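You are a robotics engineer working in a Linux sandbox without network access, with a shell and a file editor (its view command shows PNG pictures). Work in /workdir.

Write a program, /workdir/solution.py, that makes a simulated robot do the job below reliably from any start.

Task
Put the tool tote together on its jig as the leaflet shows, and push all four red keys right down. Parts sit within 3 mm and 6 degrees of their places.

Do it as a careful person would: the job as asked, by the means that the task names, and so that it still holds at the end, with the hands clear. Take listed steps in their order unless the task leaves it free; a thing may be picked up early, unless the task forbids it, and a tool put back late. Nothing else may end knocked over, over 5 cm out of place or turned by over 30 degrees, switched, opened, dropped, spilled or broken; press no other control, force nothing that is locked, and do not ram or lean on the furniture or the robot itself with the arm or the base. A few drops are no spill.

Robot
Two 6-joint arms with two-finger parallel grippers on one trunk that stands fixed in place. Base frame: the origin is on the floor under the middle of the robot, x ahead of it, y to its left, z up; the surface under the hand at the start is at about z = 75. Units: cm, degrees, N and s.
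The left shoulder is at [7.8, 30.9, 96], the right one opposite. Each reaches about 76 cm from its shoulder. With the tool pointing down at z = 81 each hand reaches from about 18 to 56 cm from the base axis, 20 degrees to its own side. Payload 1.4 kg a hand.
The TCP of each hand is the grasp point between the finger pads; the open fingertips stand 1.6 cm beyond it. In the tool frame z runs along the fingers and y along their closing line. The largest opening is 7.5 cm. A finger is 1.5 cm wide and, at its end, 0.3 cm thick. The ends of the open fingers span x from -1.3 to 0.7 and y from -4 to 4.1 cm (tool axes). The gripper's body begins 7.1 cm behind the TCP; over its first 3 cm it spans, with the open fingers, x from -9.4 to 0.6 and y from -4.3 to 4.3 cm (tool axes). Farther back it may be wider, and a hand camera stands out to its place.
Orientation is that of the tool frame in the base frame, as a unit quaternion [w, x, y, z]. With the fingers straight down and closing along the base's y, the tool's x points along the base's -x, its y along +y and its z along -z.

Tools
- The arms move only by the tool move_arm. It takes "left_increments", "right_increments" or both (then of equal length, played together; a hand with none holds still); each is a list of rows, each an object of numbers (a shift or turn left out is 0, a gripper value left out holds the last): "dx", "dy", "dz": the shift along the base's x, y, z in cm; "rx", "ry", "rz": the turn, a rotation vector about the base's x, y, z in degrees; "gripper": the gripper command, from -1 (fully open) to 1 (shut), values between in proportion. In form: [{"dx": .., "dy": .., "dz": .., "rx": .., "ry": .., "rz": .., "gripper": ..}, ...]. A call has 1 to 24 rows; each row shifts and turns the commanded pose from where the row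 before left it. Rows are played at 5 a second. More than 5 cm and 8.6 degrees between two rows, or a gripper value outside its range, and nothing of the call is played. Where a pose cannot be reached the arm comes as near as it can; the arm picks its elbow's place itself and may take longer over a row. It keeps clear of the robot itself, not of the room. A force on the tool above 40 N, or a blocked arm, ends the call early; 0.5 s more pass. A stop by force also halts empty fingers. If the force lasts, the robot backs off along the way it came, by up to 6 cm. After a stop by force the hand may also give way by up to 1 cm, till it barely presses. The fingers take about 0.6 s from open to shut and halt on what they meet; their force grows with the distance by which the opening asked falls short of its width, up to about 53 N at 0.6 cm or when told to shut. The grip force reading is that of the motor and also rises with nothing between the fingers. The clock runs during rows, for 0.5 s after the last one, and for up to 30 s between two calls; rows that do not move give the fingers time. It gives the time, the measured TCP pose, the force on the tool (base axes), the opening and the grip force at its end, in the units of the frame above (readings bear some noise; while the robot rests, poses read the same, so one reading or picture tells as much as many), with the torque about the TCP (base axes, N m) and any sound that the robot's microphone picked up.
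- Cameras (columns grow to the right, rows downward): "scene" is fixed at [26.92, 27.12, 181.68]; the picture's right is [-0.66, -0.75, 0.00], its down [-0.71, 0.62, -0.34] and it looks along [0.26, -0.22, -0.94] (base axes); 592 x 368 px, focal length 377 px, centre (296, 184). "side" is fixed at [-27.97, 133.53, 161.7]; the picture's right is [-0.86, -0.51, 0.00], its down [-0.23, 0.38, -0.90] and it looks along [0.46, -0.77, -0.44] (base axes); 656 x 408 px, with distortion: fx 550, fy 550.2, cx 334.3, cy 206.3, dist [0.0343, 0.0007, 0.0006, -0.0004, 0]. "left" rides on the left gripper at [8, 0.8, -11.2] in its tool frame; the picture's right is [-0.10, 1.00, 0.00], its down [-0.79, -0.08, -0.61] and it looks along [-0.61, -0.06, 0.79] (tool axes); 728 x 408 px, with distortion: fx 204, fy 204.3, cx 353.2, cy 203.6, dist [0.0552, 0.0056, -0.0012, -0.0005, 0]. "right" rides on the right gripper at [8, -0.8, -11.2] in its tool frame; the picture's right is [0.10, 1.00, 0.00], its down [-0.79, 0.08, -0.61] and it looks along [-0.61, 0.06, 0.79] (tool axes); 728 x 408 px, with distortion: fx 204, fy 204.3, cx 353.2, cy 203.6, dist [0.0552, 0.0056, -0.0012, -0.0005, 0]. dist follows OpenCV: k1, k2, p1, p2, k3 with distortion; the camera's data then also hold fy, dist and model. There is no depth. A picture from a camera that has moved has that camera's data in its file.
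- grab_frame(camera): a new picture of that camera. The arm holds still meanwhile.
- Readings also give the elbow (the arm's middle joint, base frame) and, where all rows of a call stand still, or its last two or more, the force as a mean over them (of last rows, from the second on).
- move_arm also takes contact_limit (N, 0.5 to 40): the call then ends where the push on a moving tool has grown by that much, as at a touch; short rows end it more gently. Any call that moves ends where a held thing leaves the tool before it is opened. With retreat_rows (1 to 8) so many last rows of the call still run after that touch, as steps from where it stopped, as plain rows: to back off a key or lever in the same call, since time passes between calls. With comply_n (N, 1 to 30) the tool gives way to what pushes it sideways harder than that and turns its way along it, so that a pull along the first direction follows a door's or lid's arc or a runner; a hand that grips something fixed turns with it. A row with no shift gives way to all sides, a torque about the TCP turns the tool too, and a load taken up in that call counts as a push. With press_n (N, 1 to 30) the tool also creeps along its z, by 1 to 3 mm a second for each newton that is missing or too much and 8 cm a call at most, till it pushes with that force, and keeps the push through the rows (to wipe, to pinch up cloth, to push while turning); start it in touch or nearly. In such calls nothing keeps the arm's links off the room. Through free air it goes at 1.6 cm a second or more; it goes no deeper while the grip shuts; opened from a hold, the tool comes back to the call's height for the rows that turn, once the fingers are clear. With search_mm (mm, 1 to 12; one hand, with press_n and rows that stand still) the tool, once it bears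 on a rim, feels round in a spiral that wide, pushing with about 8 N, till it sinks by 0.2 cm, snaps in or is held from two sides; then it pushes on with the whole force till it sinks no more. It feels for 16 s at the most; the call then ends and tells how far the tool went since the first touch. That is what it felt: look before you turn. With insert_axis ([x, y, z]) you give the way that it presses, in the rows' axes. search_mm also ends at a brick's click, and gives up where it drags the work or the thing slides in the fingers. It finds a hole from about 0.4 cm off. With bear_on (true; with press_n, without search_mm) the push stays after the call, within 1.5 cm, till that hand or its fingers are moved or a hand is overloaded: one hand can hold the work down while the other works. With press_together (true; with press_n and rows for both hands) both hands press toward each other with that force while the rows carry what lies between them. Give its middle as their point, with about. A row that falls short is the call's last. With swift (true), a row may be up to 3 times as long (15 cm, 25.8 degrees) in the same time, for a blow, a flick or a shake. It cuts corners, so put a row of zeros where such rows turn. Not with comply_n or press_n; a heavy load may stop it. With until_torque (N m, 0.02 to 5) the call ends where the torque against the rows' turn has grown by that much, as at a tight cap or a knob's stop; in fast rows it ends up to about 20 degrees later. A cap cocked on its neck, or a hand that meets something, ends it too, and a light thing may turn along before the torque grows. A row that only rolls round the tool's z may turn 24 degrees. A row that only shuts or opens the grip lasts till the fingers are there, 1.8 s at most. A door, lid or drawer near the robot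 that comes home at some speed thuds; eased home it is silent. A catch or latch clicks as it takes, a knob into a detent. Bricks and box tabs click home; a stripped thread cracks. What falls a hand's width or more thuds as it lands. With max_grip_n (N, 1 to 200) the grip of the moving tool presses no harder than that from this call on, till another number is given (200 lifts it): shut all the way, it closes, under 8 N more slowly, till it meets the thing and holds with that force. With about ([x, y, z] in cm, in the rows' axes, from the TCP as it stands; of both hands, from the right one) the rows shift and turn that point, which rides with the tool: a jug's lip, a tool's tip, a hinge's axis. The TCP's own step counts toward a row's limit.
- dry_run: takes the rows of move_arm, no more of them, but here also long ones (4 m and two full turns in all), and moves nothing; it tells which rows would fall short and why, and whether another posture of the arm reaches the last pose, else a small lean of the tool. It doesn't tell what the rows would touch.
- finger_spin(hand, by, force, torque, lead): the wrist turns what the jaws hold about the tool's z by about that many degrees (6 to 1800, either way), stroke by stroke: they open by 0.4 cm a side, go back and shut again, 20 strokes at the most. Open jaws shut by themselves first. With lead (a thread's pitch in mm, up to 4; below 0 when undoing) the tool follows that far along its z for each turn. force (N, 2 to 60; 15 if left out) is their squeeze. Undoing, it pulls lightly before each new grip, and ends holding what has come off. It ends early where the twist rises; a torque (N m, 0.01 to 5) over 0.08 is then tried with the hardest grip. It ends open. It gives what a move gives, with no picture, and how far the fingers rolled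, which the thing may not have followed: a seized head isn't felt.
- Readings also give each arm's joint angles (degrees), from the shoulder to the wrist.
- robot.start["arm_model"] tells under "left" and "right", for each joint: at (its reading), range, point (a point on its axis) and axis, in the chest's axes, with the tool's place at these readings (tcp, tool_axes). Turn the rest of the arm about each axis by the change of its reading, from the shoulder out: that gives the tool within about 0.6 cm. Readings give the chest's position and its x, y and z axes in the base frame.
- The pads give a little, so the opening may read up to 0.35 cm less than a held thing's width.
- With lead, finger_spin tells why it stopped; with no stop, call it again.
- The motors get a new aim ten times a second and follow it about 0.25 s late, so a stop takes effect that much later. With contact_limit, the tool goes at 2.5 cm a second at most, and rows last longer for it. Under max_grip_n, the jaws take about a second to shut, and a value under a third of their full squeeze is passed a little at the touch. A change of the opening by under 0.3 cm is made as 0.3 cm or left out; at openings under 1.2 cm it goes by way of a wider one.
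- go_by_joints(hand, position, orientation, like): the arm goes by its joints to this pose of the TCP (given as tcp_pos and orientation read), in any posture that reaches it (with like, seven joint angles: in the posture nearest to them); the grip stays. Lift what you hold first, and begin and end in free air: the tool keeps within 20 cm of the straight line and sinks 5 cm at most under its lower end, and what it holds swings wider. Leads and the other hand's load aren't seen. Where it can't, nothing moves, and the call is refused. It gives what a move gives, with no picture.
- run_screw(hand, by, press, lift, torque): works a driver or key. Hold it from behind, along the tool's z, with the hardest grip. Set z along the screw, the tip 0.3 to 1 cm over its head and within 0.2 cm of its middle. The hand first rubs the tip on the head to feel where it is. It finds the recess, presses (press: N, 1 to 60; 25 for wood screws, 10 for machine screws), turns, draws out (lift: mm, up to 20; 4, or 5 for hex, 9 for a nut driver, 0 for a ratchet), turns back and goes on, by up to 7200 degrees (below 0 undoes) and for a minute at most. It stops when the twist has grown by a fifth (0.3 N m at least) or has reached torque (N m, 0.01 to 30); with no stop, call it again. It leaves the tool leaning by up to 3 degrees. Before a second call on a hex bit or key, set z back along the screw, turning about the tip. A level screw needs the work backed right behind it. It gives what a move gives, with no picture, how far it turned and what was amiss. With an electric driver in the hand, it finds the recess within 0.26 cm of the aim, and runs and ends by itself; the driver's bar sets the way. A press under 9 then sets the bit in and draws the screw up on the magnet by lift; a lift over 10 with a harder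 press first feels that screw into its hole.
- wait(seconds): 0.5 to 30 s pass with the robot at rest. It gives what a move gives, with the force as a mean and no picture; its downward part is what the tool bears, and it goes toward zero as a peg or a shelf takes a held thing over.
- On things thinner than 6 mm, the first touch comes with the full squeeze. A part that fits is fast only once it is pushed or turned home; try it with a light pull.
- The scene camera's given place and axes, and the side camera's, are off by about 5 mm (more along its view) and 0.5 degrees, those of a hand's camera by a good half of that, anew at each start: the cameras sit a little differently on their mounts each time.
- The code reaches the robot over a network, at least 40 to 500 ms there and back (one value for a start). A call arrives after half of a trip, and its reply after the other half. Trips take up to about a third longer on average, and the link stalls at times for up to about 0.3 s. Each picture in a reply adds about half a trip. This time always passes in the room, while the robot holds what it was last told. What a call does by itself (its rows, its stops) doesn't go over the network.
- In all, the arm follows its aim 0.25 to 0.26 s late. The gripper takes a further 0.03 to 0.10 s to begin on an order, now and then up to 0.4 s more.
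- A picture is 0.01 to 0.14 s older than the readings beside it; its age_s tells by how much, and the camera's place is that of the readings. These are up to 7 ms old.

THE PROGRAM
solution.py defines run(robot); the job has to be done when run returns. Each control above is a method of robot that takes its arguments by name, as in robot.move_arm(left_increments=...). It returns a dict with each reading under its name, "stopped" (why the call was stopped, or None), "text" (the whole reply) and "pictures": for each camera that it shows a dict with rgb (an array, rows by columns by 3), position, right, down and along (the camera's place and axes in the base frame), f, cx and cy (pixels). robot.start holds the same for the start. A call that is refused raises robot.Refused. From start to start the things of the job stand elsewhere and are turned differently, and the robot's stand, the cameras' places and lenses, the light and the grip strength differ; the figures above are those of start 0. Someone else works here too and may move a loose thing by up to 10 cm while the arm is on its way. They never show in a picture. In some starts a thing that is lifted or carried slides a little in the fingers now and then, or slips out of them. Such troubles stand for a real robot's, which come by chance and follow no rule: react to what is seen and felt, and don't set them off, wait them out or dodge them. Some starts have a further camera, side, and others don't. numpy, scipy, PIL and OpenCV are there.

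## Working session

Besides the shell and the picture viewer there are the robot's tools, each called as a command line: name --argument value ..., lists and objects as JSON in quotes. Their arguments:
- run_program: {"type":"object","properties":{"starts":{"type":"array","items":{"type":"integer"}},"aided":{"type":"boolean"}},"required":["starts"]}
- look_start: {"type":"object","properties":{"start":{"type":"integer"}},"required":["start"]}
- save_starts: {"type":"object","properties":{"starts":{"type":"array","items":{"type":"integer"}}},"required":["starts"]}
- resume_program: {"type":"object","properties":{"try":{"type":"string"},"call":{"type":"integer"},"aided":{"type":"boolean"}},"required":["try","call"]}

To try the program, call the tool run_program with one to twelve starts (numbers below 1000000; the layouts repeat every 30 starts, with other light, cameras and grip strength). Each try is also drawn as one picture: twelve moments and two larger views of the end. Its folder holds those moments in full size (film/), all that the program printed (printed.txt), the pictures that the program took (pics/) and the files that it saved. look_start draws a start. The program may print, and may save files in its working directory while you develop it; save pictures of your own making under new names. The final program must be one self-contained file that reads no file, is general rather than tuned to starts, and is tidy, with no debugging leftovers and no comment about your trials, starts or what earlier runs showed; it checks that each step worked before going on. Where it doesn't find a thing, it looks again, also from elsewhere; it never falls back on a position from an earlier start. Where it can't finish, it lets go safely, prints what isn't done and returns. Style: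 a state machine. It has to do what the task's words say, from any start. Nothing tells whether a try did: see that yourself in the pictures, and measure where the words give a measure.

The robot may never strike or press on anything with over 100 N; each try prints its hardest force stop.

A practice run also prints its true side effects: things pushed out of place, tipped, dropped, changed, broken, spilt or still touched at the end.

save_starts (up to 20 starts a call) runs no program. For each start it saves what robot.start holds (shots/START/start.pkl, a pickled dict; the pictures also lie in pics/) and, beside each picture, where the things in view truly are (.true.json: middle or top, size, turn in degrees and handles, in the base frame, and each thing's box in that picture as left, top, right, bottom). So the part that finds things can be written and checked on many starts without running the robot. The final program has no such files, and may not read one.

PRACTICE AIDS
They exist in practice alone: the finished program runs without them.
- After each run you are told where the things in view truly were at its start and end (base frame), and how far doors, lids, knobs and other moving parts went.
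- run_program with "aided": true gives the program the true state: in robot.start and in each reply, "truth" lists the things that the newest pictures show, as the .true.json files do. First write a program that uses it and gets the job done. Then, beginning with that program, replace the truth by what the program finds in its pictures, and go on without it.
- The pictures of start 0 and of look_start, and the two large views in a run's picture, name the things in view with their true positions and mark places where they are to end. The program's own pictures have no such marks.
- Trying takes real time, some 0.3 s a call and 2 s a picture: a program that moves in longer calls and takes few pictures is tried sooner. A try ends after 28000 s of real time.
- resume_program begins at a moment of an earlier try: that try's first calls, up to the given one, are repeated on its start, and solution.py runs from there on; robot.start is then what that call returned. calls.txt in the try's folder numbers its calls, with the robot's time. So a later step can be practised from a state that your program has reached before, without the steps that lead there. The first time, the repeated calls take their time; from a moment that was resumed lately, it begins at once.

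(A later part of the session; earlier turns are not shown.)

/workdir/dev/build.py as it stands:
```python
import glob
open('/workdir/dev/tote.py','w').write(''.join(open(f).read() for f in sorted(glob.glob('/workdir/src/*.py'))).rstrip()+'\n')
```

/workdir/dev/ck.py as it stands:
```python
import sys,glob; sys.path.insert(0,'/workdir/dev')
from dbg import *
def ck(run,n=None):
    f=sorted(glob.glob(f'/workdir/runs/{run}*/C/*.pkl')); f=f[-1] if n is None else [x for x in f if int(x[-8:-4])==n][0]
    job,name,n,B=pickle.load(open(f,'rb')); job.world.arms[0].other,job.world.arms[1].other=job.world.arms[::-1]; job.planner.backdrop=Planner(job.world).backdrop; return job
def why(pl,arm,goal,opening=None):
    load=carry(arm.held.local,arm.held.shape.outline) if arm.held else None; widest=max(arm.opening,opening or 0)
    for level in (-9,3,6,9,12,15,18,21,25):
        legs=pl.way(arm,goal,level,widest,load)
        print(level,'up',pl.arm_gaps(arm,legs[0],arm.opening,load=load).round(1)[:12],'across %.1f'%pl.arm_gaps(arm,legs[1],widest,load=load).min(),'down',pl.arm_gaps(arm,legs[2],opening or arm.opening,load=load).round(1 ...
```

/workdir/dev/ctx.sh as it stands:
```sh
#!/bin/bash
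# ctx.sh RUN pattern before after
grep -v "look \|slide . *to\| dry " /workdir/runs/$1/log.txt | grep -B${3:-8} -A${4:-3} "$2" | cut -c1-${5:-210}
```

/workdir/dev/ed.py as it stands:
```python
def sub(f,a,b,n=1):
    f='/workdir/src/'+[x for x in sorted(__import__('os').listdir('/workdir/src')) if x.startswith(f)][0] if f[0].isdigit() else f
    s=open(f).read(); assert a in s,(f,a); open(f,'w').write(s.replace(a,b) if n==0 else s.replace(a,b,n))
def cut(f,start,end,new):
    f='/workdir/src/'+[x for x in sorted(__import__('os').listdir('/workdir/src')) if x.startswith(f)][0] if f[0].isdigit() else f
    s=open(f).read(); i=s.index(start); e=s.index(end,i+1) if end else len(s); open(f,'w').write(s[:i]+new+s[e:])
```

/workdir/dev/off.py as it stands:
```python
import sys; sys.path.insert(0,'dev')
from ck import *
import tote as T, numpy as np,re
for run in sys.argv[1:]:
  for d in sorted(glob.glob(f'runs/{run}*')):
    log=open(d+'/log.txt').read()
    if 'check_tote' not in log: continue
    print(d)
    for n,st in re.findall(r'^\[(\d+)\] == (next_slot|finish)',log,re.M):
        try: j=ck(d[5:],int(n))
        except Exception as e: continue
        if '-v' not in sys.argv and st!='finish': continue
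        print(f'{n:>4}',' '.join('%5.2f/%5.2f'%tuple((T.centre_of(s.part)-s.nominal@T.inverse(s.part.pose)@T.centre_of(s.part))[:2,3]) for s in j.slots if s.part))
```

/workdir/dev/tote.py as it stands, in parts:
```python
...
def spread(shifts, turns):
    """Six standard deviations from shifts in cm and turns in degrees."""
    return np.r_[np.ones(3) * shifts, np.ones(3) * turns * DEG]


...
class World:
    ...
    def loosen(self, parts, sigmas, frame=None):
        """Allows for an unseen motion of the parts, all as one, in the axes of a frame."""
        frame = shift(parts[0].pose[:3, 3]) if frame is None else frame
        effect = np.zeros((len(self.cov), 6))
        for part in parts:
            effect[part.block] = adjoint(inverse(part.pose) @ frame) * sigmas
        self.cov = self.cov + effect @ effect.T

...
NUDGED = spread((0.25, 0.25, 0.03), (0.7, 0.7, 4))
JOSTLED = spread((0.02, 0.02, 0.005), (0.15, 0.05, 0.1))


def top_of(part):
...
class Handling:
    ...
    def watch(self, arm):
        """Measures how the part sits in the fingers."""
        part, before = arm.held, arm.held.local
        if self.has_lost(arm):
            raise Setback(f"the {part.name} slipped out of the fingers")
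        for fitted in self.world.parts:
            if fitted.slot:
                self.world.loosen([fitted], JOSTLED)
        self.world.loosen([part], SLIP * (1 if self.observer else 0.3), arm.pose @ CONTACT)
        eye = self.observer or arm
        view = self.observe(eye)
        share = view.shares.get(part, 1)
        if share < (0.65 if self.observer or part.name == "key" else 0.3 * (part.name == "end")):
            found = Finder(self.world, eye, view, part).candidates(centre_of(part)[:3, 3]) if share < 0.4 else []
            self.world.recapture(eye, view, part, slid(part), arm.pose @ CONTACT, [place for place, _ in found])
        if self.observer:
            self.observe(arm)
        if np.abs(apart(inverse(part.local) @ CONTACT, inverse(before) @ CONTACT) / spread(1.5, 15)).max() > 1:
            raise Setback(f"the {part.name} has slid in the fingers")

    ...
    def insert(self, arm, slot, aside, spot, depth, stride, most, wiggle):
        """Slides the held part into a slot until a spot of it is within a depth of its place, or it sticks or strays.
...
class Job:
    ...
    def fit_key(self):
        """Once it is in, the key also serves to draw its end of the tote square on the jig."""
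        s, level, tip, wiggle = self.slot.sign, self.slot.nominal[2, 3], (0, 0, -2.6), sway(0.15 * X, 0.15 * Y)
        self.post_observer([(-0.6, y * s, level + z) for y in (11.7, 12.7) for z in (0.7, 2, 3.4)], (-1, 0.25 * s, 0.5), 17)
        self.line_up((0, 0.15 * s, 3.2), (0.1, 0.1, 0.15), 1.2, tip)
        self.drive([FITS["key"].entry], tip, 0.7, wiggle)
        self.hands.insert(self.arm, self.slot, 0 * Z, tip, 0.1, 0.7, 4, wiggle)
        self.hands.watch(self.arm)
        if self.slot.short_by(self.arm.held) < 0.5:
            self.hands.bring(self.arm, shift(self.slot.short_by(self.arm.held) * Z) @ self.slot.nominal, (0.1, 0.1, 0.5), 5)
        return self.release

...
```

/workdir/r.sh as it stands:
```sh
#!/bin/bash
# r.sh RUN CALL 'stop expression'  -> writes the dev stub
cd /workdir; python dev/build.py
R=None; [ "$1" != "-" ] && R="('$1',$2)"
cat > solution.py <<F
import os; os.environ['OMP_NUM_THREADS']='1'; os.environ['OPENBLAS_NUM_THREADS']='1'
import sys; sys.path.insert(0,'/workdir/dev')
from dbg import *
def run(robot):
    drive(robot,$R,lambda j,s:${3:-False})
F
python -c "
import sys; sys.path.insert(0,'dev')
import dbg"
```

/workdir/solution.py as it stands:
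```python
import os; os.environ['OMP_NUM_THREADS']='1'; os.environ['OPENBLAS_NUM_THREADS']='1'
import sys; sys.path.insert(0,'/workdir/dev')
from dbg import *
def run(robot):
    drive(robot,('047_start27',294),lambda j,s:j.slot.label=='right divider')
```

```bash
cd /workdir && sed -n 1,273p src/50_world.py
```

```text
# ---------------------------------------------------------------- what is known about the scene

# Pixels by which a whole straight edge may seem to lie off its place.
LINE_ERROR = 0.3
# Below this share of agreeing edges a picture is not believed.
POOR_FIT = 0.3


def climb(score, start, doubt, rounds=5, count=240):
    """The best-scoring pose near the start, by drawing ever narrower samples."""
    random, middle = np.random.default_rng(0), np.zeros(6)
    for _ in range(rounds):
        trials = random.multivariate_normal(middle, doubt, count)
        best = trials[np.argsort(-score(start @ twist(trials)))[:count // 12]]
        middle, doubt = best.mean(0), 0.8 * np.cov(best.T) + 0.1 * doubt
    return start @ twist(middle)


def tone_agreement(view, points, tones, cameras):
    """Correlation of the points' own tones with the picture, for each pose of the camera."""
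    seen = sample(view.tone, view.project(points, cameras)) * TONE_WEIGHTS
    seen, tones = seen - seen.mean(-2, keepdims=True), (tones - tones.mean(0)) * TONE_WEIGHTS
    return (seen * tones).sum((-1, -2)) / (np.linalg.norm(seen, axis=(-1, -2)) * np.linalg.norm(tones) + 1e-9)


class Body:
    """A thing with a pose: fixed, lying loose, or riding in the hand that holds it.

    Its guide is the slot that it was last pushed into, until it has been seen to sit there."""

    def __init__(self, name, shape, place=None):
        self.name, self.shape, self.known = name, shape, place is not None
        self.local = self.last_rest = place if self.known else np.eye(4)
        self.holder = self.block = self.slot = self.guide = None

    @property
    def pose(self):
        return self.holder.pose @ self.local if self.holder else self.local

    @property
    def solid(self):
        return self.shape, self.pose


class World:
    """The bodies and the arms, with one covariance over all that is unknown about them."""

    def __init__(self, fixed, parts):
        self.fixed, self.parts, self.arms = fixed, parts, []
        self.finger, self.carriage, self.palm = finger_shape(), carriage_shape(), palm_shape()
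        self.wrist, self.limb = wrist_shape(), limb_shape()
        self.table = Shape([box(-23, 19, -50, 50, -3, -BOARD_THICKNESS)], "pine", 50)
        for k, part in enumerate(parts):
            part.block = np.arange(6 * k, 6 * k + 6)
        self.cov = np.diag(np.r_[np.tile(spread(0.01, 0.05), len(parts)), Arm.DOUBT, Arm.DOUBT] ** 2)

    @property
    def bodies(self):
        return self.fixed + [part for part in self.parts if part.known]

    def find_jig(self, view):
        """The pose of the robot's base frame from a fixed camera, and how well the jig matches there."""
        solids = [body.solid for body in self.bodies] + [(self.table, np.eye(4))]
        above = np.array(list(itertools.product(np.arange(-22.3, 19, 1.5), np.arange(-49.3, 50, 1.5), [30])))
        reach, which, _ = cast(solids, above, np.tile(-Z, (len(above), 1)))
        points, tones = above - np.outer(reach, Z), np.array([TONES[shape.material] for shape, _ in solids])[which]

        def score(jigs):
            return np.concatenate([tone_agreement(view, points, tones, inverse(batch) @ view.pose)
                                   for batch in np.array_split(jigs, len(jigs) // 200 + 1)])

        guesses = np.array([shift(x, y, TABLE_HEIGHT + BOARD_THICKNESS) @ spin("z", angle * DEG) for x, y, angle
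                            in itertools.product(range(34, 70, 3), range(-27, 28, 3), range(-24, 25, 8))])
        jig = climb(score, guesses[score(guesses).argmax()], np.diag(spread((2, 2, 0), (0, 0, 4)) ** 2))
        return inverse(jig), score(jig[None])[0]

    def link(self, body):
        out = body.holder.link(len(self.cov)) if body.holder else np.zeros((6, len(self.cov)))
        if body.block is not None:
            out[:, body.block] = adjoint(body.pose)
        return out

    def loosen(self, parts, sigmas, frame=None):
        """Allows for an unseen motion of the parts, all as one, in the axes of a frame."""
        frame = shift(parts[0].pose[:3, 3]) if frame is None else frame
        effect = np.zeros((len(self.cov), 6))
        for part in parts:
            effect[part.block] = adjoint(inverse(part.pose) @ frame) * sigmas
        self.cov = self.cov + effect @ effect.T

    def assume(self, part, place, sigmas, frame=None, holder=None):
        """Forgets what was known of a part and starts from a new guess."""
        part.holder, part.known = holder, True
        part.local = inverse(holder.pose) @ place if holder else place
        self.cov = self.cov.copy()
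        self.cov[part.block], self.cov[:, part.block] = 0, 0
        self.loosen([part], sigmas, frame)

    def relabel(self, part, turn):
        """Describes a part by a turn that leaves it the same."""
        change = np.eye(len(self.cov))
        change[np.ix_(part.block, part.block)] = adjoint(inverse(turn))
        part.local, self.cov = part.local @ turn, change @ self.cov @ change.T

    def doubt(self, part):
        """Standard deviations of a part's pose, in its own axes."""
        link = adjoint(inverse(part.pose)) @ self.link(part)
        return np.sqrt(np.diag(link @ self.cov @ link.T))

    def age(self, arm):
        """An arm's passing errors change as it moves."""
        keep = np.exp(-arm.travelled / (15 * DEG) - min(arm.travelled / DEG, 0.1))
        block, arm.travelled = arm.block[-6:], 0.0
        scale = np.ones(len(self.cov))
        scale[block] = keep
        self.cov = self.cov * scale * scale[:, None]
        self.cov[block, block] += (1 - keep ** 2) * (0.15 * DEG) ** 2
        arm.errors = arm.errors * np.array([1, 1, 1, keep])[:, None]
        arm.refresh()

    def save(self):
        return self.cov, [dict(vars(thing)) for thing in self.parts + self.arms]

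    def restore(self, saved):
        self.cov = saved[0]
        for thing, state in zip(self.parts + self.arms, saved[1]):
            vars(thing).update(state)

    def correct(self, step):
        for arm in self.arms:
            arm.correct(step)
        for part in self.parts:
            part.local = part.local @ twist(step[part.block])

    def hand_solids(self, arm, tool=None, opening=None):
        tool, half = arm.pose if tool is None else tool, shift(0, (opening or arm.opening) / 2, 0)
        jaws = (tool @ half, tool @ np.diag([1, -1, 1, 1]) @ half)
        return [*itertools.product((self.finger, self.carriage), jaws), (self.palm, tool)]

    def arm_solids(self, arm, tool=None):
        """The whole of an arm, roughly, as it stands in the way of the other one."""
        tool = arm.pose if tool is None else tool
        limbs = arm.base @ arm.chain(arm.angles_for(tool))[1:3]
        return self.hand_solids(arm, tool) + [(self.wrist, tool)] + [(self.limb, limb) for limb in limbs]

    def solids(self, arm, without=None):
        return [body.solid for body in self.bodies if body is not without] + self.hand_solids(arm) + self.arm_solids(arm.other)

    def absorb(self, arm, view, fingers=False):
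        """Moves the estimate until the model's edges lie on the picture's, and notes the share that do."""
        bodies, size = self.bodies, len(self.cov)
        camera = arm.link(size, camera=True)
        links = np.array([self.link(body) for body in bodies] + [arm.link(size)] * 2) - camera
        doubts = links @ self.cov @ links.transpose(0, 2, 1)
        moved, view.pose = np.zeros(size), arm.camera
        blind = view.blind_spot(self.hand_solids(arm)[2 * fingers:])
        blind = np.maximum(blind, np.minimum(view.blind_spot(self.arm_solids(arm.other)[:2]), 1))
        for scale in (8, 4, 2, 1.2, 0.7):
            solids = self.solids(arm)
            which, index, points, pixels, normals = view.edges(solids, range(len(bodies) + 2 * fingers))
            local = np.array([solids[i][0].points[k] for i, k in zip(which, index)])
            lines = np.unique([(i, solids[i][0].lines[k]) for i, k in zip(which, index)], axis=0, return_inverse=True)[1]
            gradient = view.gradient(points, normals)
            slopes = np.c_[gradient, np.cross(points, gradient)]
            doubt = np.sqrt(np.einsum("ni,nij,nj->n", slopes, doubts[which], slopes))
            if scale > 1.2 and (doubt > scale / 2).sum() < 10:
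                continue
            width = np.clip(1.5 * doubt, min(scale, 1), scale)
            offsets, strengths, plain = view.find_edges(solids, pixels, normals, int(3 * scale + 1), blind)
            trust = np.minimum(strengths / 0.35, 1) * np.sqrt(strengths / (strengths[:, :1] + 1e-6))
            for _ in range(4):
                frames = np.array([frame for _, frame in self.solids(arm)])[which]
                now = view.project(carry(frames, local[:, None])[:, 0])
                gaps = offsets - ((now - pixels) * normals).sum(1)[:, None]
                weights = trust / (1 + (gaps / width[:, None]) ** 2) ** 2
                pick = np.arange(len(gaps)), weights.argmax(1)
                gap, weight = gaps[pick], weights[pick] / (1.5 * width) ** 2
                weight /= 1 + LINE_ERROR ** 2 * np.bincount(lines, weight)[lines]
                information, pull = np.zeros((size, size)), np.zeros(size)
                for i in np.unique(which):
                    own = which == i
                    weighted = slopes[own].T * weight[own]
                    information += links[i].T @ (weighted @ slopes[own]) @ links[i]
                    pull += links[i].T @ (weighted @ gap[own])
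                system = np.eye(size) + self.cov @ information
                step = np.linalg.solve(system, self.cov @ pull - moved)
                self.correct(step)
                moved, view.pose = moved + step, arm.camera
        self.cov = np.linalg.solve(system, self.cov)
        self.cov = (self.cov + self.cov.T) / 2
        agrees = (np.abs(gap) < 1) & (strengths[pick] > 0.1)
        votes = plain * np.minimum(6 / np.bincount(lines)[lines], 1)
        view.fit = agrees[plain].mean()
        view.shares = {body: np.average(agrees, weights=votes * (which == i))
                       for i, body in enumerate(bodies) if votes[which == i].sum() > 8}

    def align(self, arm, view):
        """Brings a camera that is far off near enough for its edges to be matched."""
        view.pose = arm.camera
        solids = self.solids(arm) + [(self.table, np.eye(4))]
        rays = view.rays(view.grid(9).reshape(-1, 2))
        reach, which, _ = cast(solids, view.pose[:3, 3], rays)
        tones = np.array([TONES[shape.material] for shape, _ in solids])[which]
        use = (which >= 0) & (tones[:, 2] > TONES["black"][2])
        points = view.pose[:3, 3] + rays[use] * reach[use, None]
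        link = adjoint(inverse(view.pose)) @ arm.link(len(self.cov), camera=True)
        doubt = link @ self.cov @ link.T
        found = climb(lambda cameras: tone_agreement(view, points, tones[use], cameras), view.pose,
                      doubt + np.diag(spread(0.3, 1) ** 2), rounds=7)
        step = apart(inverse(view.pose) @ found, np.eye(4))
        self.correct(self.cov @ link.T @ np.linalg.solve(doubt, step))

    def look(self, arm, fingers=False):
        """Takes a picture with the arm's camera and learns from it."""
        for each in self.arms:
            self.age(each)
        view = View(arm.robot.grab_frame(camera=arm.name)["pictures"][arm.name])
        before, enough = self.save(), POOR_FIT
        if fingers:
            self.align(arm, view)
        self.absorb(arm, view, fingers)
        if view.fit < POOR_FIT and not fingers:
            self.restore(before)
            self.cov = self.cov + np.diag(np.isin(np.arange(len(self.cov)), arm.block[-6:]) * DEG ** 2)
            self.align(arm, view)
            self.absorb(arm, view)
            enough = 2 * POOR_FIT
        if view.fit < enough:
            self.restore(before)
            view.pose, view.fit, view.shares = arm.camera, 0.0, {}
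        self.balance(arm, view)
        return view

    def recapture(self, arm, view, part, sigmas, frame, guesses):
        """Where a part's edges agree badly, tries whether it has moved by more than was allowed for."""
        before, shares = self.save(), view.shares
        pixels, outcomes = view.project(carry(part.pose, part.shape.outline)), [(max(shares[part] + 0.17, 0.45), before, shares)]
        for guess in (part.pose, *guesses):
            part.local = part.local @ inverse(part.pose) @ guess
            self.loosen([part], sigmas, frame)
            self.absorb(arm, view)
            if np.linalg.norm(view.project(carry(part.pose, part.shape.outline)) - pixels, axis=1).max() > 1.5:
                outcomes.append((view.shares.get(part, 0), self.save(), view.shares))
            self.restore(before)
        _, best, view.shares = max(outcomes, key=lambda outcome: outcome[0])
        self.restore(best)
        view.pose = arm.camera
        return best is not before

    def balance(self, arm, view):
        """Takes the camera's colour cast from the blue of the board."""
        pixels = view.grid(16).reshape(-1, 2)
        on_board = (cast(self.solids(arm), view.pose[:3, 3], view.rays(pixels))[1] == 0) & (sample(view.glare, pixels) == 0)
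        if on_board.sum() > 40:
            arm.tint = np.median(sample(view.tone, pixels[on_board]), axis=0)[:2] - TONES["blue"][:2]
        view.tint = arm.tint

    def is_gone(self, arm, view, part):
        """Whether much of a part's place shows in a picture, with neither its colour nor its edges."""
        outline = view.project(carry(part.pose, part.shape.outline))
        low, high = np.clip([outline.min(0), outline.max(0)], 3, view.size - 4)
        pixels = np.stack(np.meshgrid(*np.linspace(low, high, 45).T), -1).reshape(-1, 2)
        rays = view.rays(pixels)
        reach = cast([part.solid], view.pose[:3, 3], rays)[0]
        whole = cv2.erode(np.isfinite(reach).reshape(45, 45).astype(np.uint8), np.ones((3, 3))).ravel() > 0
        alike = sample(view.looks_like(part.shape.material).astype(np.float32), pixels)
        hidden = cv2.dilate(view.blind_spot(self.hand_solids(arm)), np.ones((7, 7))) + view.glare
        inner = whole & (reach < cast(self.solids(arm, part), view.pose[:3, 3], rays)[0])
        inner &= (alike > 0.5) | (sample(hidden, pixels) == 0)
        shows = inner.mean() * np.prod(high - low) > 40 and inner.sum() * view.contains(outline).mean() > 0.4 * whole.sum()
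        return shows and view.fit >= POOR_FIT and alike[inner].mean() < 0.3 and view.shares.get(part, 0) < 0.5
```

```bash
cd /workdir && cat > dev/e1.py <<'E'
import sys; sys.path.insert(0,'dev')
from ed import *
sub('70','''        for fitted in self.world.parts:
            if fitted.slot:
                self.world.loosen([fitted], JOSTLED)
''','''        tote = [fitted for fitted in self.world.parts if fitted.slot]
        self.world.loosen(tote, SHOVED)
        for fitted in tote:
            self.world.loosen([fitted], JOSTLED)
''')
sub('70','''JOSTLED = spread((0.02, 0.02, 0.005), (0.15, 0.05, 0.1))
''','''JOSTLED = spread((0.02, 0.02, 0.005), (0.15, 0.05, 0.1))
SHOVED = spread((0.02, 0.03, 0), (0, 0, 0.15))
''')
E
python dev/e1.py && ./r.sh 047_start27 294
```

```text
(no output)
```

resume_program --try "047_start27" --call 294 --aided true

```text
start 27: the program ran to its end; ended at 1404 s after 504 calls; force stops 0; side effects: none; picture: runs/048_start27/film.png
truly, at the start (base frame, cm): tote end middle [56.5, -19.2, 83.4], turned -90.0 degrees; tote handle middle [50.5, 44.0, 76.9], turned 0.0 degrees; tote end middle [56.5, 25.2, 83.4], turned 90.0 degrees; tenon key middle [35.4, 39.4, 76.8], turned 59.0 degrees; tote side middle [51.5, -27.0, 78.6], turned 0.0 degrees; tenon key middle [36.7, 32.7, 76.8], turned -69.0 degrees; tote side middle [51.5, -33.0, 78.6], turned 180.0 degrees; tenon key middle [44.9, 28.1, 76.8], turned -116.0 degrees; tote divider middle [56.5, 32.0, 78.5], turned 0.0 degrees; tenon key middle [33.9, 26.0, 76.8], turned -83.0 degrees; tote divider middle [56.5, 37.5, 78.5], turned 0.0 degrees
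truly, at the end (base frame, cm): tote end middle [51.4, -7.7, 83.4], turned -90.0 degrees; tote handle middle [51.4, 3.2, 88.3], turned -90.0 degrees; tote end middle [51.4, 13.8, 83.4], turned 90.0 degrees; tenon key middle [51.4, 15.2, 88.9], turned -91.0 degrees; tote side middle [46.4, 3.1, 82.4], turned 90.0 degrees; tenon key middle [51.4, 15.2, 79.7], turned -90.0 degrees; tote side middle [56.4, 3.1, 82.4], turned -90.0 degrees; tenon key middle [51.5, -9.0, 88.9], turned 90.0 degrees; tote divider middle [51.4, -0.4, 82.3], turned 0.0 degrees; tenon key middle [51.4, -9.2, 79.7], turned 90.0 degrees; tote divider middle [51.4, 6.6, 82.3], turned 0.0 degrees
The tote is together, with all four keys down.
```

```bash
cd /workdir && dev/ctx.sh 048_start27 "== release far" 26 4 | cut -c1-190;  dev/ctx.sh 048_start27 "== release .* key" 5 2 | cut -c1-190; python dev/off.py 048
```

```text
[309] == fit_side far side t=532
[313]  travel l (-2.45 6.86 25.66) miss (-0.21 0.06 -0.10 | 0.0 0.0 -0.1) room 43
[313]  observer (-15.45 4.10 27.26)
[315]  watch side at (-0.22 -0.01 8.92 | -0.4 0.1 0.4) inhand (0.01 0.01 -0.02 | -0.1 0.7 0.1) true(4.6 0.1 15.2 y-90 t1) est-true(0.19 -0.05 0.02)
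[318]  recapture left side False 0.65 0
[319]  watch side at (0.96 0.17 8.64 | 0.2 -0.4 -3.4) inhand (-0.04 -0.00 -0.04 | -0.0 0.4 0.1) true(5.8 0.2 14.9 y-94 t1) est-true(0.12 0.00 0.04)
[322]  watch side at (0.80 0.13 8.52 | 0.2 -0.1 -3.4) inhand (-0.06 -0.01 -0.06 | 0.0 0.3 0.1) true(5.6 0.2 14.7 y-94 t1) est-true(0.16 -0.05 0.12)
[323]  stroke f [0. 0. 0.]  to (0.79 0.26 7.15 |  at (0.79 0.29 7.23 | 0.2 -0.0 -3.3) F [-0. -1.  0.]
[324]  stroke f [0. 0. 0.]  to (0.79 -0.24 7.10 | at (0.65 -0.33 6.61 | -0.4 0.4 -3.2) F [ 2.  0. -0.]
[325]  stroke f [0. 0. 0.]  to (-0.20 -0.25 7.10  at (0.08 -0.28 7.09 | 0.0 -0.7 -0.1) F [-12.  -2.  -2.]
[326]  stroke f [0. 0. 0.]  to (-0.20 -0.12 6.50  at (0.00 -0.14 6.59 | 0.2 -0.5 -0.2) F [ 0. -1.  1.]
[327]  stroke f [-0. -0. -0.]  to (-0.15 0.00 5.99 | at (-0.00 -0.01 6.02 | 0.1 -0.7 -0.1) F [ 0. -1.  0.]
[328]  stroke f [-0. -0. -0.]  to (-0.15 0.00 5.75 | at (0.00 0.01 5.92 | 0.1 -0.6 0.0) F [-0. -0. -0.]
[329]  stroke f [-0. -0. -1.] W to (-0.15 0.00 5.75 | at (0.05 -0.21 5.27 | -0.7 0.1 -0.3) F [ 0.  0. -1.]
[330]  recapture left side False 0.58 0
[331]  watch side at (0.12 -0.14 5.34 | -0.7 -0.1 -0.2) inhand (-0.08 -0.01 -0.08 | 0.0 0.2 -0.1) true(4.9 -0.1 11.6 y-90 t1) est-true(0.16 -0.04 0.04)
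[332]  stroke f [-0. -0. -0.]  to (0.00 0.00 4.54 |  at (0.13 -0.05 4.61 | -0.1 -0.2 -0.0) F [-2. -1.  0.]
[333]  stroke f [-0. -0. -0.]  to (0.00 0.00 3.81 |  at (0.04 -0.01 3.92 | 0.0 -0.1 -0.0) F [-0.  1.  0.]
[334]  stroke f [-0. -0. -0.]  to (0.00 0.00 3.12 |  at (0.07 -0.01 3.30 | -0.0 -0.1 0.0) F [ 1. -0.  0.]
[335]  stroke f [-0. -0. -0.]  to (0.00 0.00 2.85 |  at (0.07 -0.02 2.96 | -0.0 -0.1 -0.0) F [1. 0. 0.]
[337]  watch side at (0.02 -0.00 3.00 | -0.4 -0.2 -0.0) inhand (-0.05 -0.01 -0.08 | -0.1 0.6 -0.1) true(4.9 0.0 9.2 y-90 t0) est-true(0.06 -0.01 0.10)
[338]  stroke f [-0. -0. -0.]  to (0.00 0.00 2.20 |  at (0.09 -0.06 2.21 | 0.0 -0.0 -0.2) F [-0. -0.  0.]
[339]  stroke f [-0. -0. -0.]  to (0.00 0.00 1.41 |  at (0.05 -0.03 1.58 | 0.2 -0.4 -0.1) F [-4. -2.  1.]
[340]  stroke f [-0. -0. -0.]  to (0.00 0.00 0.78 |  at (0.06 0.00 0.81 | 0.2 -0.5 -0.0) F [ 2. -1.  0.]
[341]  recapture left side False 0.62 0
[342]  watch side at (0.03 0.04 0.72 | 0.1 -0.4 -0.0) inhand (-0.04 -0.01 -0.05 | -0.1 0.6 -0.1) true(4.9 0.0 7.0 y-90 t1) est-true(0.06 0.02 0.02)
[342] == release far side t=580
[343]  grip r 2.13 -> 2.11
[346] == check_fit far side t=586 (-0.05 0.06 -0.06 | 0.1 0.1 -0.2) true(4.9 0.1 6.3 y-90 t0) est-true(0.06 -0.05 -0.06)
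[346] == next_slot far side t=586 (-0.05 0.06 -0.06 | 0.1 0.1 -0.2) true(4.9 0.1 6.3 y-90 t0) est-true(0.06 -0.05 -0.06)
[346] == fetch near side t=586
[668]  watch key at (0.02 0.04 0.08 | 0.4 -0.0 -0.1) inhand (-0.11 0.00 -0.20 | 2.4 1.6 -1.4) true(0.1 12.1 12.8 y-93 t2) est-true(0.08 -0.05 0.05)
[671]  recapture right key False 0.33 1
[672]  watch key at (-0.02 0.06 0.07 | 0.1 -0.4 -0.1) inhand (-0.11 0.00 -0.19 | 2.4 1.4 -1.2) true(0.0 12.1 12.8 y-93 t1) est-true(0.13 -0.02 0.04)
[674]  recapture right key False 0.37 1
[675]  watch key at (-0.02 0.12 0.05 | 0.0 -0.2 -0.1) inhand (-0.12 -0.00 -0.16 | 2.4 1.5 -1.2) true(0.0 12.2 12.8 y-93 t1) est-true(0.09 -0.05 0.03)
[675] == release left key of the handle t=1164
[676]  grip l 3.3099999999999996 -> 3.3
[679] == seat_key left key of the handle t=1170 (0.10 0.04 -0.06 | -0.7 -0.0 -0.1) true(-0.1 12.2 12.8 y-92 t0) est-true(0.20 -0.06 -0.06)
--
[764]  stroke f [-0.  0. -2.] W to (0.00 0.00 0.86 |  at (0.02 0.09 1.44 | 0.8 0.3 -0.7) F [-3. -1.  3.]
[765]  stroke f [-0.  0. -3.] W to (0.00 0.00 0.74 |  at (0.02 0.02 1.33 | 0.5 0.5 -0.6) F [-5. -1.  4.]
[766]  stroke f [-0.  0. -4.] W to (0.00 0.00 0.63 |  at (0.03 0.01 1.12 | 0.6 0.7 -0.7) F [ 5. -2.  5.]
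[767]  recapture left key False 0.45 0
[768]  watch key at (0.01 -0.10 1.18 | 0.7 0.8 -0.7) inhand (0.02 0.02 0.02 | -1.0 -1.1 3.2) true(-0.1 -11.9 14.0 y92 t2) est-true(0.08 -0.11 -0.09)
[768] == release right key of the handle t=1343
[769]  grip r 3.3099999999999996 -> 3.3
[771]  recapture right key True 0.91 5
runs/048_start27
 796 -0.09/-0.01 -0.09/ 0.09 -0.11/ 0.07 -0.04/ 0.14 -0.02/-0.04 -0.01/-0.03 -0.04/ 0.10  0.19/ 0.02  0.14/-0.03 -0.06/ 0.18 -0.02/ 0.16  0.05/ 0.10
```

```bash
cd /workdir && ls runs/047_start23/C | head -14 | tr '\n' ' '; ./r.sh 047_start23 140 "j.slot.label=='far side'"
```

```text
0000.pkl 0003.pkl 0024.pkl 0034.pkl 0038.pkl 0066.pkl 0070.pkl 0085.pkl 0089.pkl 0119.pkl 0123.pkl 0131.pkl 0140.pkl 0156.pkl 
```

resume_program --try "047_start23" --call 140 --aided true

```text
start 23: the program ran to its end; ended at 478 s after 176 calls; force stops 0; side effects: none; picture: runs/049_start23/film.png
truly, at the start (base frame, cm): tote end middle [51.5, -24.2, 83.4], turned -90.0 degrees; tote handle middle [45.5, 39.0, 76.9], turned 0.0 degrees; tote end middle [51.5, 20.2, 83.4], turned 90.0 degrees; tenon key middle [36.2, 34.9, 76.8], turned -1.0 degrees; tote side middle [46.5, -32.0, 78.6], turned 0.0 degrees; tenon key middle [26.9, 29.6, 76.8], turned 20.0 degrees; tote side middle [46.5, -38.0, 78.6], turned -180.0 degrees; tenon key middle [26.8, 20.0, 76.8], turned 178.0 degrees; tote divider middle [51.5, 27.0, 78.5], turned 0.0 degrees; tenon key middle [41.8, 19.8, 77.2], turned -92.0 degrees; tote divider middle [51.5, 32.5, 78.5], turned 0.0 degrees; tote bottom middle [46.5, -2.0, 78.7], turned -90.0 degrees; tool tote jig board middle [44.0, -2.0, 77.2], turned -90.0 degrees
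truly, at the end (base frame, cm): tote end middle [46.4, -12.6, 83.4], turned -90.0 degrees; tote handle middle [39.5, 39.4, 76.9], turned 0.0 degrees; tote end middle [46.5, 8.8, 83.4], turned 90.0 degrees; tenon key middle [46.4, -14.0, 79.7], turned 90.0 degrees; tote side middle [46.5, -32.0, 78.6], turned 0.0 degrees; tenon key middle [26.9, 29.6, 76.8], turned 20.0 degrees; tote side middle [46.5, -38.0, 78.6], turned -180.0 degrees; tenon key middle [26.8, 20.0, 76.8], turned 178.0 degrees; tote divider middle [51.5, 27.0, 78.5], turned 0.0 degrees; tenon key middle [46.4, 10.2, 79.7], turned -90.0 degrees; tote divider middle [51.5, 32.5, 78.5], turned 0.0 degrees; tote bottom middle [46.5, -1.9, 78.7], turned -90.0 degrees; tool tote jig board middle [44.0, -2.0, 77.2], turned -90.0 degrees; tool tote leaflet middle [80.5, 7.2, 88.3], turned -97.0 degrees
```

```bash
cd /workdir && grep "took\|find \|== relay\|##" runs/049_start23/log.txt | cut -c1-170; dev/ctx.sh 048_start27 "== release right key of the handle" 22 8 | cut -c1-190
```

```text
[140] == relay left key of the bottom t=0
[157]  find key (-13.60 13.60 0.66) [-0.01  1.    0.  ] yaw 46 true(-13.6 13.6 0.7 y144 t90) est-true(0.00 0.00 -0.04)
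[169]  took left key merit 0.70 open 4.4 []
[224]  find key (-10.27 36.95 0.60) [-0.03  1.    0.  ] yaw -0 true(-10.3 36.9 0.7 y-1 t90) est-true(0.03 0.05 -0.10)
[233]  took left key merit 0.98 open 7.4 [22]
[235] == relay right key of the bottom t=352
[255]  find key (-12.89 7.02 0.65) [0.02 1.   0.  ] yaw 50 true(-12.9 7.0 0.7 y130 t90) est-true(0.01 0.02 -0.05)
[265]  took right key merit 0.61 open 4.4 []
[742]  recapture right key False 0.35 1
[742]  watch key at (-12.92 9.10 -9.99 | -59.6 -82.6 81.6) inhand (0.05 0.00 0.02 | -0.0 0.2 -0.0) true(-13.0 -3.0 2.9 y108 t90) est-true(0.04 -0.02 -0.14)
[742] == carry_over right key of the handle t=1291
[747]  travel r (-0.04 -13.68 19.04) miss (-0.08 -0.12 -0.35 | -0.0 0.9 -0.1) room 16
[747] == fit_key right key of the handle t=1307
[751]  travel l (-8.69 -4.22 14.96) miss (-0.22 0.02 -0.08 | 0.4 0.5 0.0) room 8
[751]  observer (-13.24 -10.56 26.02)
[753]  watch key at (0.15 -0.24 4.71 | 0.3 -1.6 -0.0) inhand (0.04 0.02 -0.03 | -0.6 0.2 -0.4) true(0.0 -12.3 17.4 y90 t1) est-true(0.07 -0.03 0.06)
[755]  recapture left key False 0.55 0
[756]  watch key at (0.05 -0.28 3.30 | -0.2 0.2 -0.3) inhand (0.02 0.01 -0.05 | -0.6 -0.0 -0.1) true(-0.1 -12.3 16.1 y90 t1) est-true(0.08 -0.05 -0.04)
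[757]  stroke f [-0.  0. -0.]  to (0.00 0.00 2.60 |  at (0.08 -0.07 2.73 | -0.0 0.3 -0.0) F [ 0. -1.  0.]
[758]  stroke f [-0.  0. -0.]  to (0.00 0.00 2.03 |  at (0.08 -0.01 2.16 | -0.0 -0.0 -0.2) F [-1. -0.  1.]
[759]  stroke f [-0.  0. -0.]  to (0.00 0.00 1.65 |  at (-0.01 -0.05 1.77 | 0.0 -0.0 0.1) F [-1. -1.  0.]
[760]  recapture left key True 0.62 0
[761]  watch key at (-0.08 -0.09 1.73 | -1.0 2.1 -2.5) inhand (0.02 0.01 0.02 | -1.1 -1.0 3.2) true(-0.2 -12.0 14.5 y91 t0) est-true(0.03 -0.04 -0.05)
[762]  stroke f [-0.  0. -0.]  to (0.00 0.00 1.03 |  at (-0.01 -0.02 1.61 | 0.5 0.3 -0.5) F [ 4. -1.  2.]
[763]  stroke f [-0.  0. -1.] W to (0.00 0.00 0.91 |  at (0.02 0.04 1.56 | 0.7 0.2 -0.5) F [-4. -1.  3.]
[764]  stroke f [-0.  0. -2.] W to (0.00 0.00 0.86 |  at (0.02 0.09 1.44 | 0.8 0.3 -0.7) F [-3. -1.  3.]
[765]  stroke f [-0.  0. -3.] W to (0.00 0.00 0.74 |  at (0.02 0.02 1.33 | 0.5 0.5 -0.6) F [-5. -1.  4.]
[766]  stroke f [-0.  0. -4.] W to (0.00 0.00 0.63 |  at (0.03 0.01 1.12 | 0.6 0.7 -0.7) F [ 5. -2.  5.]
[767]  recapture left key False 0.45 0
[768]  watch key at (0.01 -0.10 1.18 | 0.7 0.8 -0.7) inhand (0.02 0.02 0.02 | -1.0 -1.1 3.2) true(-0.1 -11.9 14.0 y92 t2) est-true(0.08 -0.11 -0.09)
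[768] == release right key of the handle t=1343
[769]  grip r 3.3099999999999996 -> 3.3
[771]  recapture right key True 0.91 5
[772] == seat_key right key of the handle t=1349 (0.06 0.06 -0.10 | -0.4 -0.8 -1.7) true(-0.1 -12.0 12.8 y90 t0) est-true(0.16 -0.04 -0.10)
[773]  grip r 0 -> 0.0
[776]  travel l (-27.95 46.52 27.16) miss (0.21 0.09 0.08 | 0.2 -0.6 -0.1) room 5
[780]  travel r (0.02 -12.97 19.04) miss (-0.05 0.06 -0.08 | -0.0 0.0 0.2) room 0
[784]  press [ 0.   2.4  4.8  8.4 12.  12.  12.   7.2  3.6  0. ] miss (-0.02 -0.19 -0.29 | -0.3 -0.0 -0.1) F [-4. -1. -2.] true(0.0 -11.9 12.8 y90 t1) est-true(0.07 -0.13 -0.10)
[786] == check_fit right key of the handle t=1375 (0.07 0.07 -0.03 | -0.5 -0.7 -1.6) true(0.0 -12.0 12.8 y90 t0) est-true(0.07 -0.03 -0.03)
```

```bash
cd /workdir && python - <<'E'
import sys; sys.path.insert(0,'dev')
from ed import *
sub('80','(0.1, 0.1, 0.5), 5)','(0.16, 0.13, 0.5), 5)')
E
for r in 047_start16 047_start18 047_start22; do grep "== fit_divider\|does not go" runs/$r/log.txt | cut -c1-80; done; ./r.sh 046_start15 433 "j.slot.label=='handle'"
```

```text
[441] == fit_divider right divider t=769
[501] == fit_divider left divider t=881
[526] ## left divider, fit_divider: the divider does not go in
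[529] == fit_divider left divider t=926
[422] == fit_divider right divider t=604
[489] == fit_divider left divider t=696
[518] ## left divider, fit_divider: the divider does not go in
[521] == fit_divider left divider t=736
[445] == fit_divider right divider t=636
[499] == fit_divider left divider t=710
[532] ## left divider, fit_divider: the divider does not go in
[535] == fit_divider left divider t=753
```

resume_program --try "046_start15" --call 433 --aided true

```text
start 15: the program ran to its end; ended at 771 s after 116 calls; force stops 0; side effects: none; picture: runs/050_start15/film.png
truly, at the start (base frame, cm): tote end middle [56.5, -34.2, 83.4], turned -90.0 degrees; tote handle middle [43.0, 32.5, 76.9], turned 155.0 degrees; tote end middle [56.5, 10.2, 83.4], turned 90.0 degrees; tenon key middle [48.4, 22.2, 76.8], turned 166.0 degrees; tote side middle [51.5, -42.0, 78.6], turned 0.0 degrees; tenon key middle [37.7, 18.3, 76.8], turned 69.0 degrees; tote side middle [51.5, -48.0, 78.6], turned 180.0 degrees; tenon key middle [33.1, 16.4, 76.8], turned 6.0 degrees; tote divider middle [56.5, 17.0, 78.5], turned 0.0 degrees; tenon key middle [34.2, 2.1, 76.8], turned -35.0 degrees; tote divider middle [56.5, 22.5, 78.5], turned 0.0 degrees; tote bottom middle [51.5, -12.0, 78.7], turned -90.0 degrees; tool tote jig board middle [49.0, -12.0, 77.2], turned -90.0 degrees
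truly, at the end (base frame, cm): tote end middle [51.5, -22.8, 83.4], turned -90.0 degrees; tote handle middle [43.0, 32.5, 76.9], turned 155.0 degrees; tote end middle [51.4, -1.2, 83.4], turned 90.0 degrees; tenon key middle [51.5, -24.2, 79.7], turned 90.0 degrees; tote side middle [46.4, -11.9, 82.4], turned 90.0 degrees; tenon key middle [37.7, 18.3, 76.8], turned 68.0 degrees; tote side middle [56.4, -11.9, 82.4], turned -90.0 degrees; tenon key middle [33.1, 16.4, 76.8], turned 6.0 degrees; tote divider middle [51.4, -15.4, 82.3], turned 0.0 degrees; tenon key middle [51.4, 0.2, 79.7], turned -90.0 degrees; tote divider middle [51.4, -8.4, 82.3], turned 0.0 degrees; tote bottom middle [51.4, -12.0, 78.7], turned -90.0 degrees; tool tote jig board middle [49.0, -12.0, 77.2], turned -90.0 degrees; tool tote leaflet middle [80.9, -0.2, 88.3], turned -99.0 degrees
```

```bash
cd /workdir && dev/ctx.sh 050_start15 "== fit_divider" 0 30 | grep -v "recapture\|travel\|observer" | cut -c1-190; dev/ctx.sh 047_start22 "does not go" 16 0 | cut -c1-190;  dev/ctx.sh 047_start18 "does not go" 14 0 | cut -c1-190
```

```text
[433] == fit_divider right divider t=0
[438]  watch divider at (0.06 0.07 6.27 | 0.6 0.1 -0.2) inhand (0.00 0.00 0.00 | 0.0 0.0 0.0) true(0.1 -3.5 12.4 y0 t0) est-true(-0.02 -0.01 0.07)
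[445]  watch divider at (-0.11 0.13 5.44 | 0.3 0.1 0.1) inhand (0.00 0.00 0.00 | 0.0 0.0 0.0) true(0.0 -3.4 11.5 y0 t0) est-true(-0.09 -0.03 0.14)
[452]  watch divider at (0.09 -0.13 5.89 | -0.0 -0.4 -0.2) inhand (0.00 0.00 0.00 | 0.0 0.0 0.0) true(0.2 -3.7 12.0 y0 t1) est-true(-0.13 0.03 0.09)
[459]  watch divider at (0.03 -0.02 5.48 | -0.1 -0.1 -0.0) inhand (0.00 0.00 0.00 | 0.0 0.0 0.0) true(0.1 -3.6 11.6 y0 t1) est-true(-0.07 0.04 0.08)
[460]  stroke f [-0. -0. -0.]  to (0.00 0.00 5.08 |  at (0.02 -0.04 5.07 | -0.2 -0.2 -0.2) F [ 1. -2.  1.]
[461]  stroke f [-0. -0. -0.]  to (0.00 0.00 4.67 |  at (0.06 -0.01 5.02 | -0.1 -0.5 0.0) F [-2. -0.  2.]
[462]  stroke f [-0. -0. -1.] W to (-0.03 0.00 4.62 | at (-0.29 0.00 3.95 | 0.6 0.7 -0.5) F [ 2. -2.  0.]
[464]  watch divider at (-0.21 0.13 3.86 | 0.7 0.6 -0.3) inhand (0.00 0.00 0.00 | 0.0 0.0 0.0) true(-0.1 -3.5 10.0 y0 t1) est-true(-0.10 0.07 0.06)
[465]  stroke f [-0. -0. -0.]  to (0.00 0.00 3.26 |  at (0.01 0.14 2.81 | 0.2 0.0 0.0) F [ 1. -0. -2.]
[466]  stroke f [-0. -0. -0.]  to (0.00 0.00 2.21 |  at (-0.05 0.03 2.04 | -0.0 -0.2 -0.0) F [ 1. -2.  1.]
[467]  stroke f [-0. -0. -0.]  to (0.00 0.00 1.44 |  at (-0.05 -0.00 1.42 | -0.1 -0.1 -0.1) F [-2.  3. -0.]
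[468]  stroke f [-0. -0. -0.]  to (0.00 0.00 0.82 |  at (0.01 0.02 0.89 | -0.1 -0.2 -0.1) F [-8. 10.  0.]
[469]  stroke f [-0. -0. -0.]  to (0.00 0.00 0.29 |  at (0.04 0.04 0.80 | -0.1 -0.2 -0.1) F [-1. -0.  1.]
[470]  stroke f [-0. -0. -1.] W to (0.00 0.00 0.20 |  at (-0.20 0.20 0.04 | 0.7 0.3 -0.1) F [-0. -1.  0.]
[472]  watch divider at (-0.15 0.17 0.11 | 0.6 -0.1 -0.1) inhand (0.00 0.00 0.00 | 0.0 0.0 0.0) true(-0.1 -3.4 6.2 y0 t0) est-true(-0.11 0.01 0.11)
[472] == release right divider t=676
[473]  grip l 1.9 -> 1.9
[476] == check_fit right divider t=680 (-0.07 0.05 0.06 | -0.4 0.0 0.3) true(-0.1 -3.4 6.2 y0 t0) est-true(0.03 -0.03 0.06)
[476] == next_slot right divider t=680 (-0.07 0.05 0.06 | -0.4 0.0 0.3) true(-0.1 -3.4 6.2 y0 t0) est-true(0.03 -0.03 0.06)
[476] == fetch left divider t=680
[483]  confirm divider (5.02 34.53 -0.02) true(5.0 34.5 2.4 y0 t0) est-true(0.02 0.03 -0.02)
[486]  confirm divider (5.02 34.52 -0.02) true(5.0 34.5 2.4 y0 t0) est-true(0.02 0.02 -0.02)
[490]  grip l 0 -> 0.7
[490]  took left divider merit 1.00 open 3.0 []
[492]  watch divider at (5.12 30.95 -1.88 | -0.3 0.3 -0.4) inhand (-0.38 -0.01 -0.13 | 0.3 -0.2 -0.0) true(4.9 34.4 4.3 y0 t0) est-true(0.07 0.04 0.02)
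--
[496] == fit_divider left divider t=712
[501]  watch divider at (-0.05 -0.09 5.79 | 0.2 -0.2 -0.1) inhand (-0.27 -0.01 -0.13 | 0.1 -0.6 -0.1) true(-0.2 3.4 12.1 y0 t1) est-true(-0.01 0.01 -0.11)
[508]  watch divider at (0.11 -0.11 5.58 | -0.1 -0.2 -0.1) inhand (-0.35 -0.01 -0.14 | 0.1 -1.0 -0.2) true(-0.1 3.4 11.8 y0 t1) est-true(0.06 0.02 -0.02)
[515]  watch divider at (0.09 -0.17 5.83 | -0.4 -0.2 0.3) inhand (-0.27 -0.01 -0.15 | 0.1 -1.0 -0.1) true(-0.1 3.4 12.1 y1 t1) est-true(0.05 -0.02 -0.07)
[520]  watch divider at (-0.01 -0.11 5.41 | -0.2 -0.2 0.1) inhand (-0.26 -0.00 -0.15 | 0.0 -1.1 -0.2) true(-0.1 3.4 11.7 y0 t1) est-true(-0.04 0.05 -0.09)
[521]  stroke f [-0. -0. -0.]  to (0.00 0.00 5.01 |  at (-0.02 -0.14 5.23 | -0.3 -0.3 -0.1) F [ 6. -8.  0.]
[522]  stroke f [-0. -0. -0.]  to (0.00 0.00 4.83 |  at (0.05 0.04 4.89 | -0.0 -0.1 -0.1) F [ 0.  0. -1.]
[523]  stroke f [-0. -0. -0.]  to (0.00 0.00 4.49 |  at (0.01 0.02 4.25 | -0.2 -0.0 0.0) F [ 2. -3. -0.]
[524]  stroke f [-0. -0. -0.]  to (0.00 0.00 4.05 |  at (-0.01 -0.01 3.99 | -0.1 -0.0 0.1) F [ 1. -1.  1.]
[526]  watch divider at (0.00 0.05 3.90 | -0.1 0.3 0.2) inhand (-0.28 -0.01 -0.15 | 0.1 -0.8 -0.2) true(-0.1 3.6 10.1 y0 t1) est-true(0.01 0.01 -0.00)
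[527]  stroke f [-0. -0. -0.]  to (0.00 0.00 3.30 |  at (-0.00 0.06 3.47 | 0.0 -0.2 0.0) F [ 2. -1.  0.]
[528]  stroke f [-0. -0. -0.]  to (0.00 0.00 2.87 |  at (-0.02 0.02 2.92 | 0.0 0.0 -0.1) F [ 1. -1. -0.]
[529]  stroke f [-0. -0. -0.]  to (0.00 0.00 2.32 |  at (-0.02 0.06 2.26 | 0.1 0.0 -0.1) F [ 3. -2.  0.]
[530]  stroke f [-0. -0. -0.]  to (0.00 0.00 1.66 |  at (-0.06 0.02 1.73 | 0.2 0.0 -0.1) F [ 0.  1. -0.]
[531]  stroke f [-0. -0. -0.]  to (0.00 0.00 1.13 |  at (-0.04 0.03 0.95 | 0.0 -0.2 -0.0) F [ 2. -0.  1.]
[532]  stroke f [-0. -0. -0.]  to (0.00 0.00 0.35 |  at (-0.00 0.07 0.30 | -0.1 -0.3 0.1) F [-0. -2.  1.]
[533]  stroke f [-0. -0. -0.]  to (0.00 0.00 -0.05 | at (0.01 0.05 0.02 | -0.2 -0.4 0.1) F [ 0. -0.  0.]
[535]  watch divider at (-0.01 0.02 0.02 | -0.2 -0.6 0.1) inhand (-0.25 -0.01 -0.15 | 0.1 -0.9 -0.3) true(-0.1 3.6 6.3 y0 t0) est-true(-0.04 -0.01 -0.08)
[535] == release left divider t=750
[536]  grip l 1.9 -> 1.9
[539] == check_fit left divider t=754 (-0.07 0.12 0.36 | 2.0 -0.6 -0.1) true(-0.1 3.6 6.2 y0 t0) est-true(0.01 -0.06 0.36)
[507]  watch divider at (-0.01 -0.09 5.45 | 0.1 -0.6 0.1) inhand (0.21 0.01 -0.00 | -0.2 -0.8 -0.2) true(-0.1 3.4 11.7 y0 t0) est-true(0.06 -0.00 -0.05)
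[511]  recapture right divider False 0.61 0
[512]  watch divider at (0.12 0.14 5.40 | 0.2 -0.3 0.2) inhand (0.20 0.02 -0.02 | -0.3 -1.0 -0.1) true(0.1 3.6 11.6 y0 t1) est-true(-0.00 0.02 0.00)
[518]  recapture right divider False 0.61 0
[519]  watch divider at (-0.12 0.01 5.35 | 0.2 0.2 0.1) inhand (0.20 0.02 -0.01 | -0.3 -1.2 -0.1) true(-0.2 3.5 11.6 y0 t2) est-true(0.09 0.01 -0.05)
[520]  stroke f [-0. -0. -0.]  to (0.00 0.00 4.75 |  at (0.03 -0.12 4.92 | -0.1 -0.0 -0.3) F [-0. -2.  2.]
[521]  stroke f [-0. -0. -0.]  to (0.00 0.00 4.32 |  at (0.03 -0.12 4.88 | -0.2 -0.2 0.0) F [ 1. -3.  4.]
[522]  stroke f [-0. -0. -1.] W to (0.00 0.00 4.28 |  at (-0.07 -0.10 4.80 | 0.2 -0.1 -0.2) F [ 0. -3.  4.]
[523]  stroke f [-0. -0. -2.] W to (0.00 0.00 4.20 |  at (-0.07 -0.11 4.73 | 0.1 -0.2 -0.4) F [ 1. -1.  5.]
[524]  stroke f [-0. -0. -3.] W to (0.00 0.00 4.13 |  at (-0.11 -0.13 4.67 | -0.1 -0.1 -0.4) F [ 0. -2.  7.]
[526]  watch divider at (-0.11 -0.17 4.87 | -0.2 -0.1 -0.2) inhand (0.20 0.02 -0.01 | -0.4 -1.0 -0.2) true(-0.1 3.3 11.1 y-1 t1) est-true(0.00 0.05 -0.03)
[527]  stroke f [-0. -0. -0.]  to (0.00 0.00 4.27 |  at (-0.04 -0.14 4.96 | -0.2 -0.2 -0.4) F [-1. -0.  3.]
[528]  stroke f [-0. -0. -1.] W to (0.00 0.00 4.36 |  at (-0.03 -0.18 4.94 | -0.1 -0.3 -0.3) F [ 1. -1.  4.]
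[529]  stroke f [-0. -0. -2.] W to (0.00 0.00 4.34 |  at (-0.06 -0.20 4.91 | -0.2 -0.2 -0.6) F [-2. -1.  5.]
[530]  stroke f [-0. -0. -3.] W to (0.00 0.00 4.31 |  at (-0.12 -0.07 4.90 | 0.1 -0.1 -0.4) F [ 0. -2.  6.]
[532]  watch divider at (-0.12 -0.06 4.86 | 0.1 0.0 -0.3) inhand (0.19 0.02 0.00 | -0.4 -0.9 -0.2) true(-0.1 3.4 11.1 y-1 t1) est-true(0.01 0.05 -0.04)
[532] ## left divider, fit_divider: the divider does not go in
[502]  watch divider at (-0.01 0.08 5.37 | -0.0 -0.1 0.3) inhand (0.10 -0.00 -0.10 | 0.0 -0.8 -0.2) true(-0.1 3.7 11.6 y1 t1) est-true(-0.01 -0.04 -0.03)
[505]  watch divider at (0.04 0.02 5.36 | 0.1 -0.3 0.0) inhand (0.11 0.00 -0.09 | -0.0 -0.9 -0.2) true(-0.1 3.6 11.6 y0 t1) est-true(0.04 -0.00 -0.04)
[506]  stroke f [-0. -0. -0.]  to (0.00 0.00 4.76 |  at (-0.01 -0.12 4.88 | -0.2 0.1 -0.1) F [ 0. -1.  4.]
[507]  stroke f [-0. -0. -0.]  to (0.00 0.00 4.28 |  at (0.06 -0.07 4.85 | 0.0 -0.1 -0.1) F [ 0. -0.  4.]
[508]  stroke f [-0. -0. -1.] W to (0.00 0.00 4.25 |  at (-0.05 0.01 4.69 | 0.1 -0.1 -0.1) F [ 1. -1.  2.]
[509]  stroke f [-0. -0. -2.] W to (0.00 0.00 4.09 |  at (-0.07 -0.01 4.64 | -0.2 -0.0 -0.3) F [ 0. -1.  3.]
[510]  stroke f [-0. -0. -3.] W to (0.00 0.00 4.05 |  at (-0.08 -0.04 4.61 | -0.1 -0.0 -0.1) F [-1. -1.  4.]
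[511]  recapture right divider False 0.64 0
[512]  watch divider at (-0.09 -0.11 4.82 | -0.1 -0.1 -0.2) inhand (0.10 -0.00 -0.07 | -0.0 -0.8 -0.2) true(-0.2 3.5 11.1 y0 t1) est-true(0.03 -0.02 -0.08)
[513]  stroke f [-0. -0. -0.]  to (0.00 0.00 4.22 |  at (0.01 -0.07 4.94 | 0.0 -0.3 -0.0) F [-0. -0.  4.]
[514]  stroke f [-0. -0. -1.] W to (0.00 0.00 4.34 |  at (-0.03 -0.06 4.91 | -0.1 -0.1 -0.3) F [ 1. -2.  3.]
[515]  stroke f [-0. -0. -2.] W to (0.00 0.00 4.31 |  at (-0.06 -0.09 4.89 | -0.0 0.1 -0.1) F [-0. -1.  3.]
[516]  stroke f [-0. -0. -3.] W to (0.00 0.00 4.29 |  at (-0.08 -0.12 4.82 | -0.0 0.1 -0.2) F [-1. -1.  5.]
[518]  watch divider at (-0.12 -0.15 4.86 | -0.1 0.2 -0.2) inhand (0.08 0.00 -0.09 | -0.1 -0.8 -0.2) true(-0.2 3.4 11.1 y0 t1) est-true(0.04 0.03 -0.04)
[518] ## left divider, fit_divider: the divider does not go in
```

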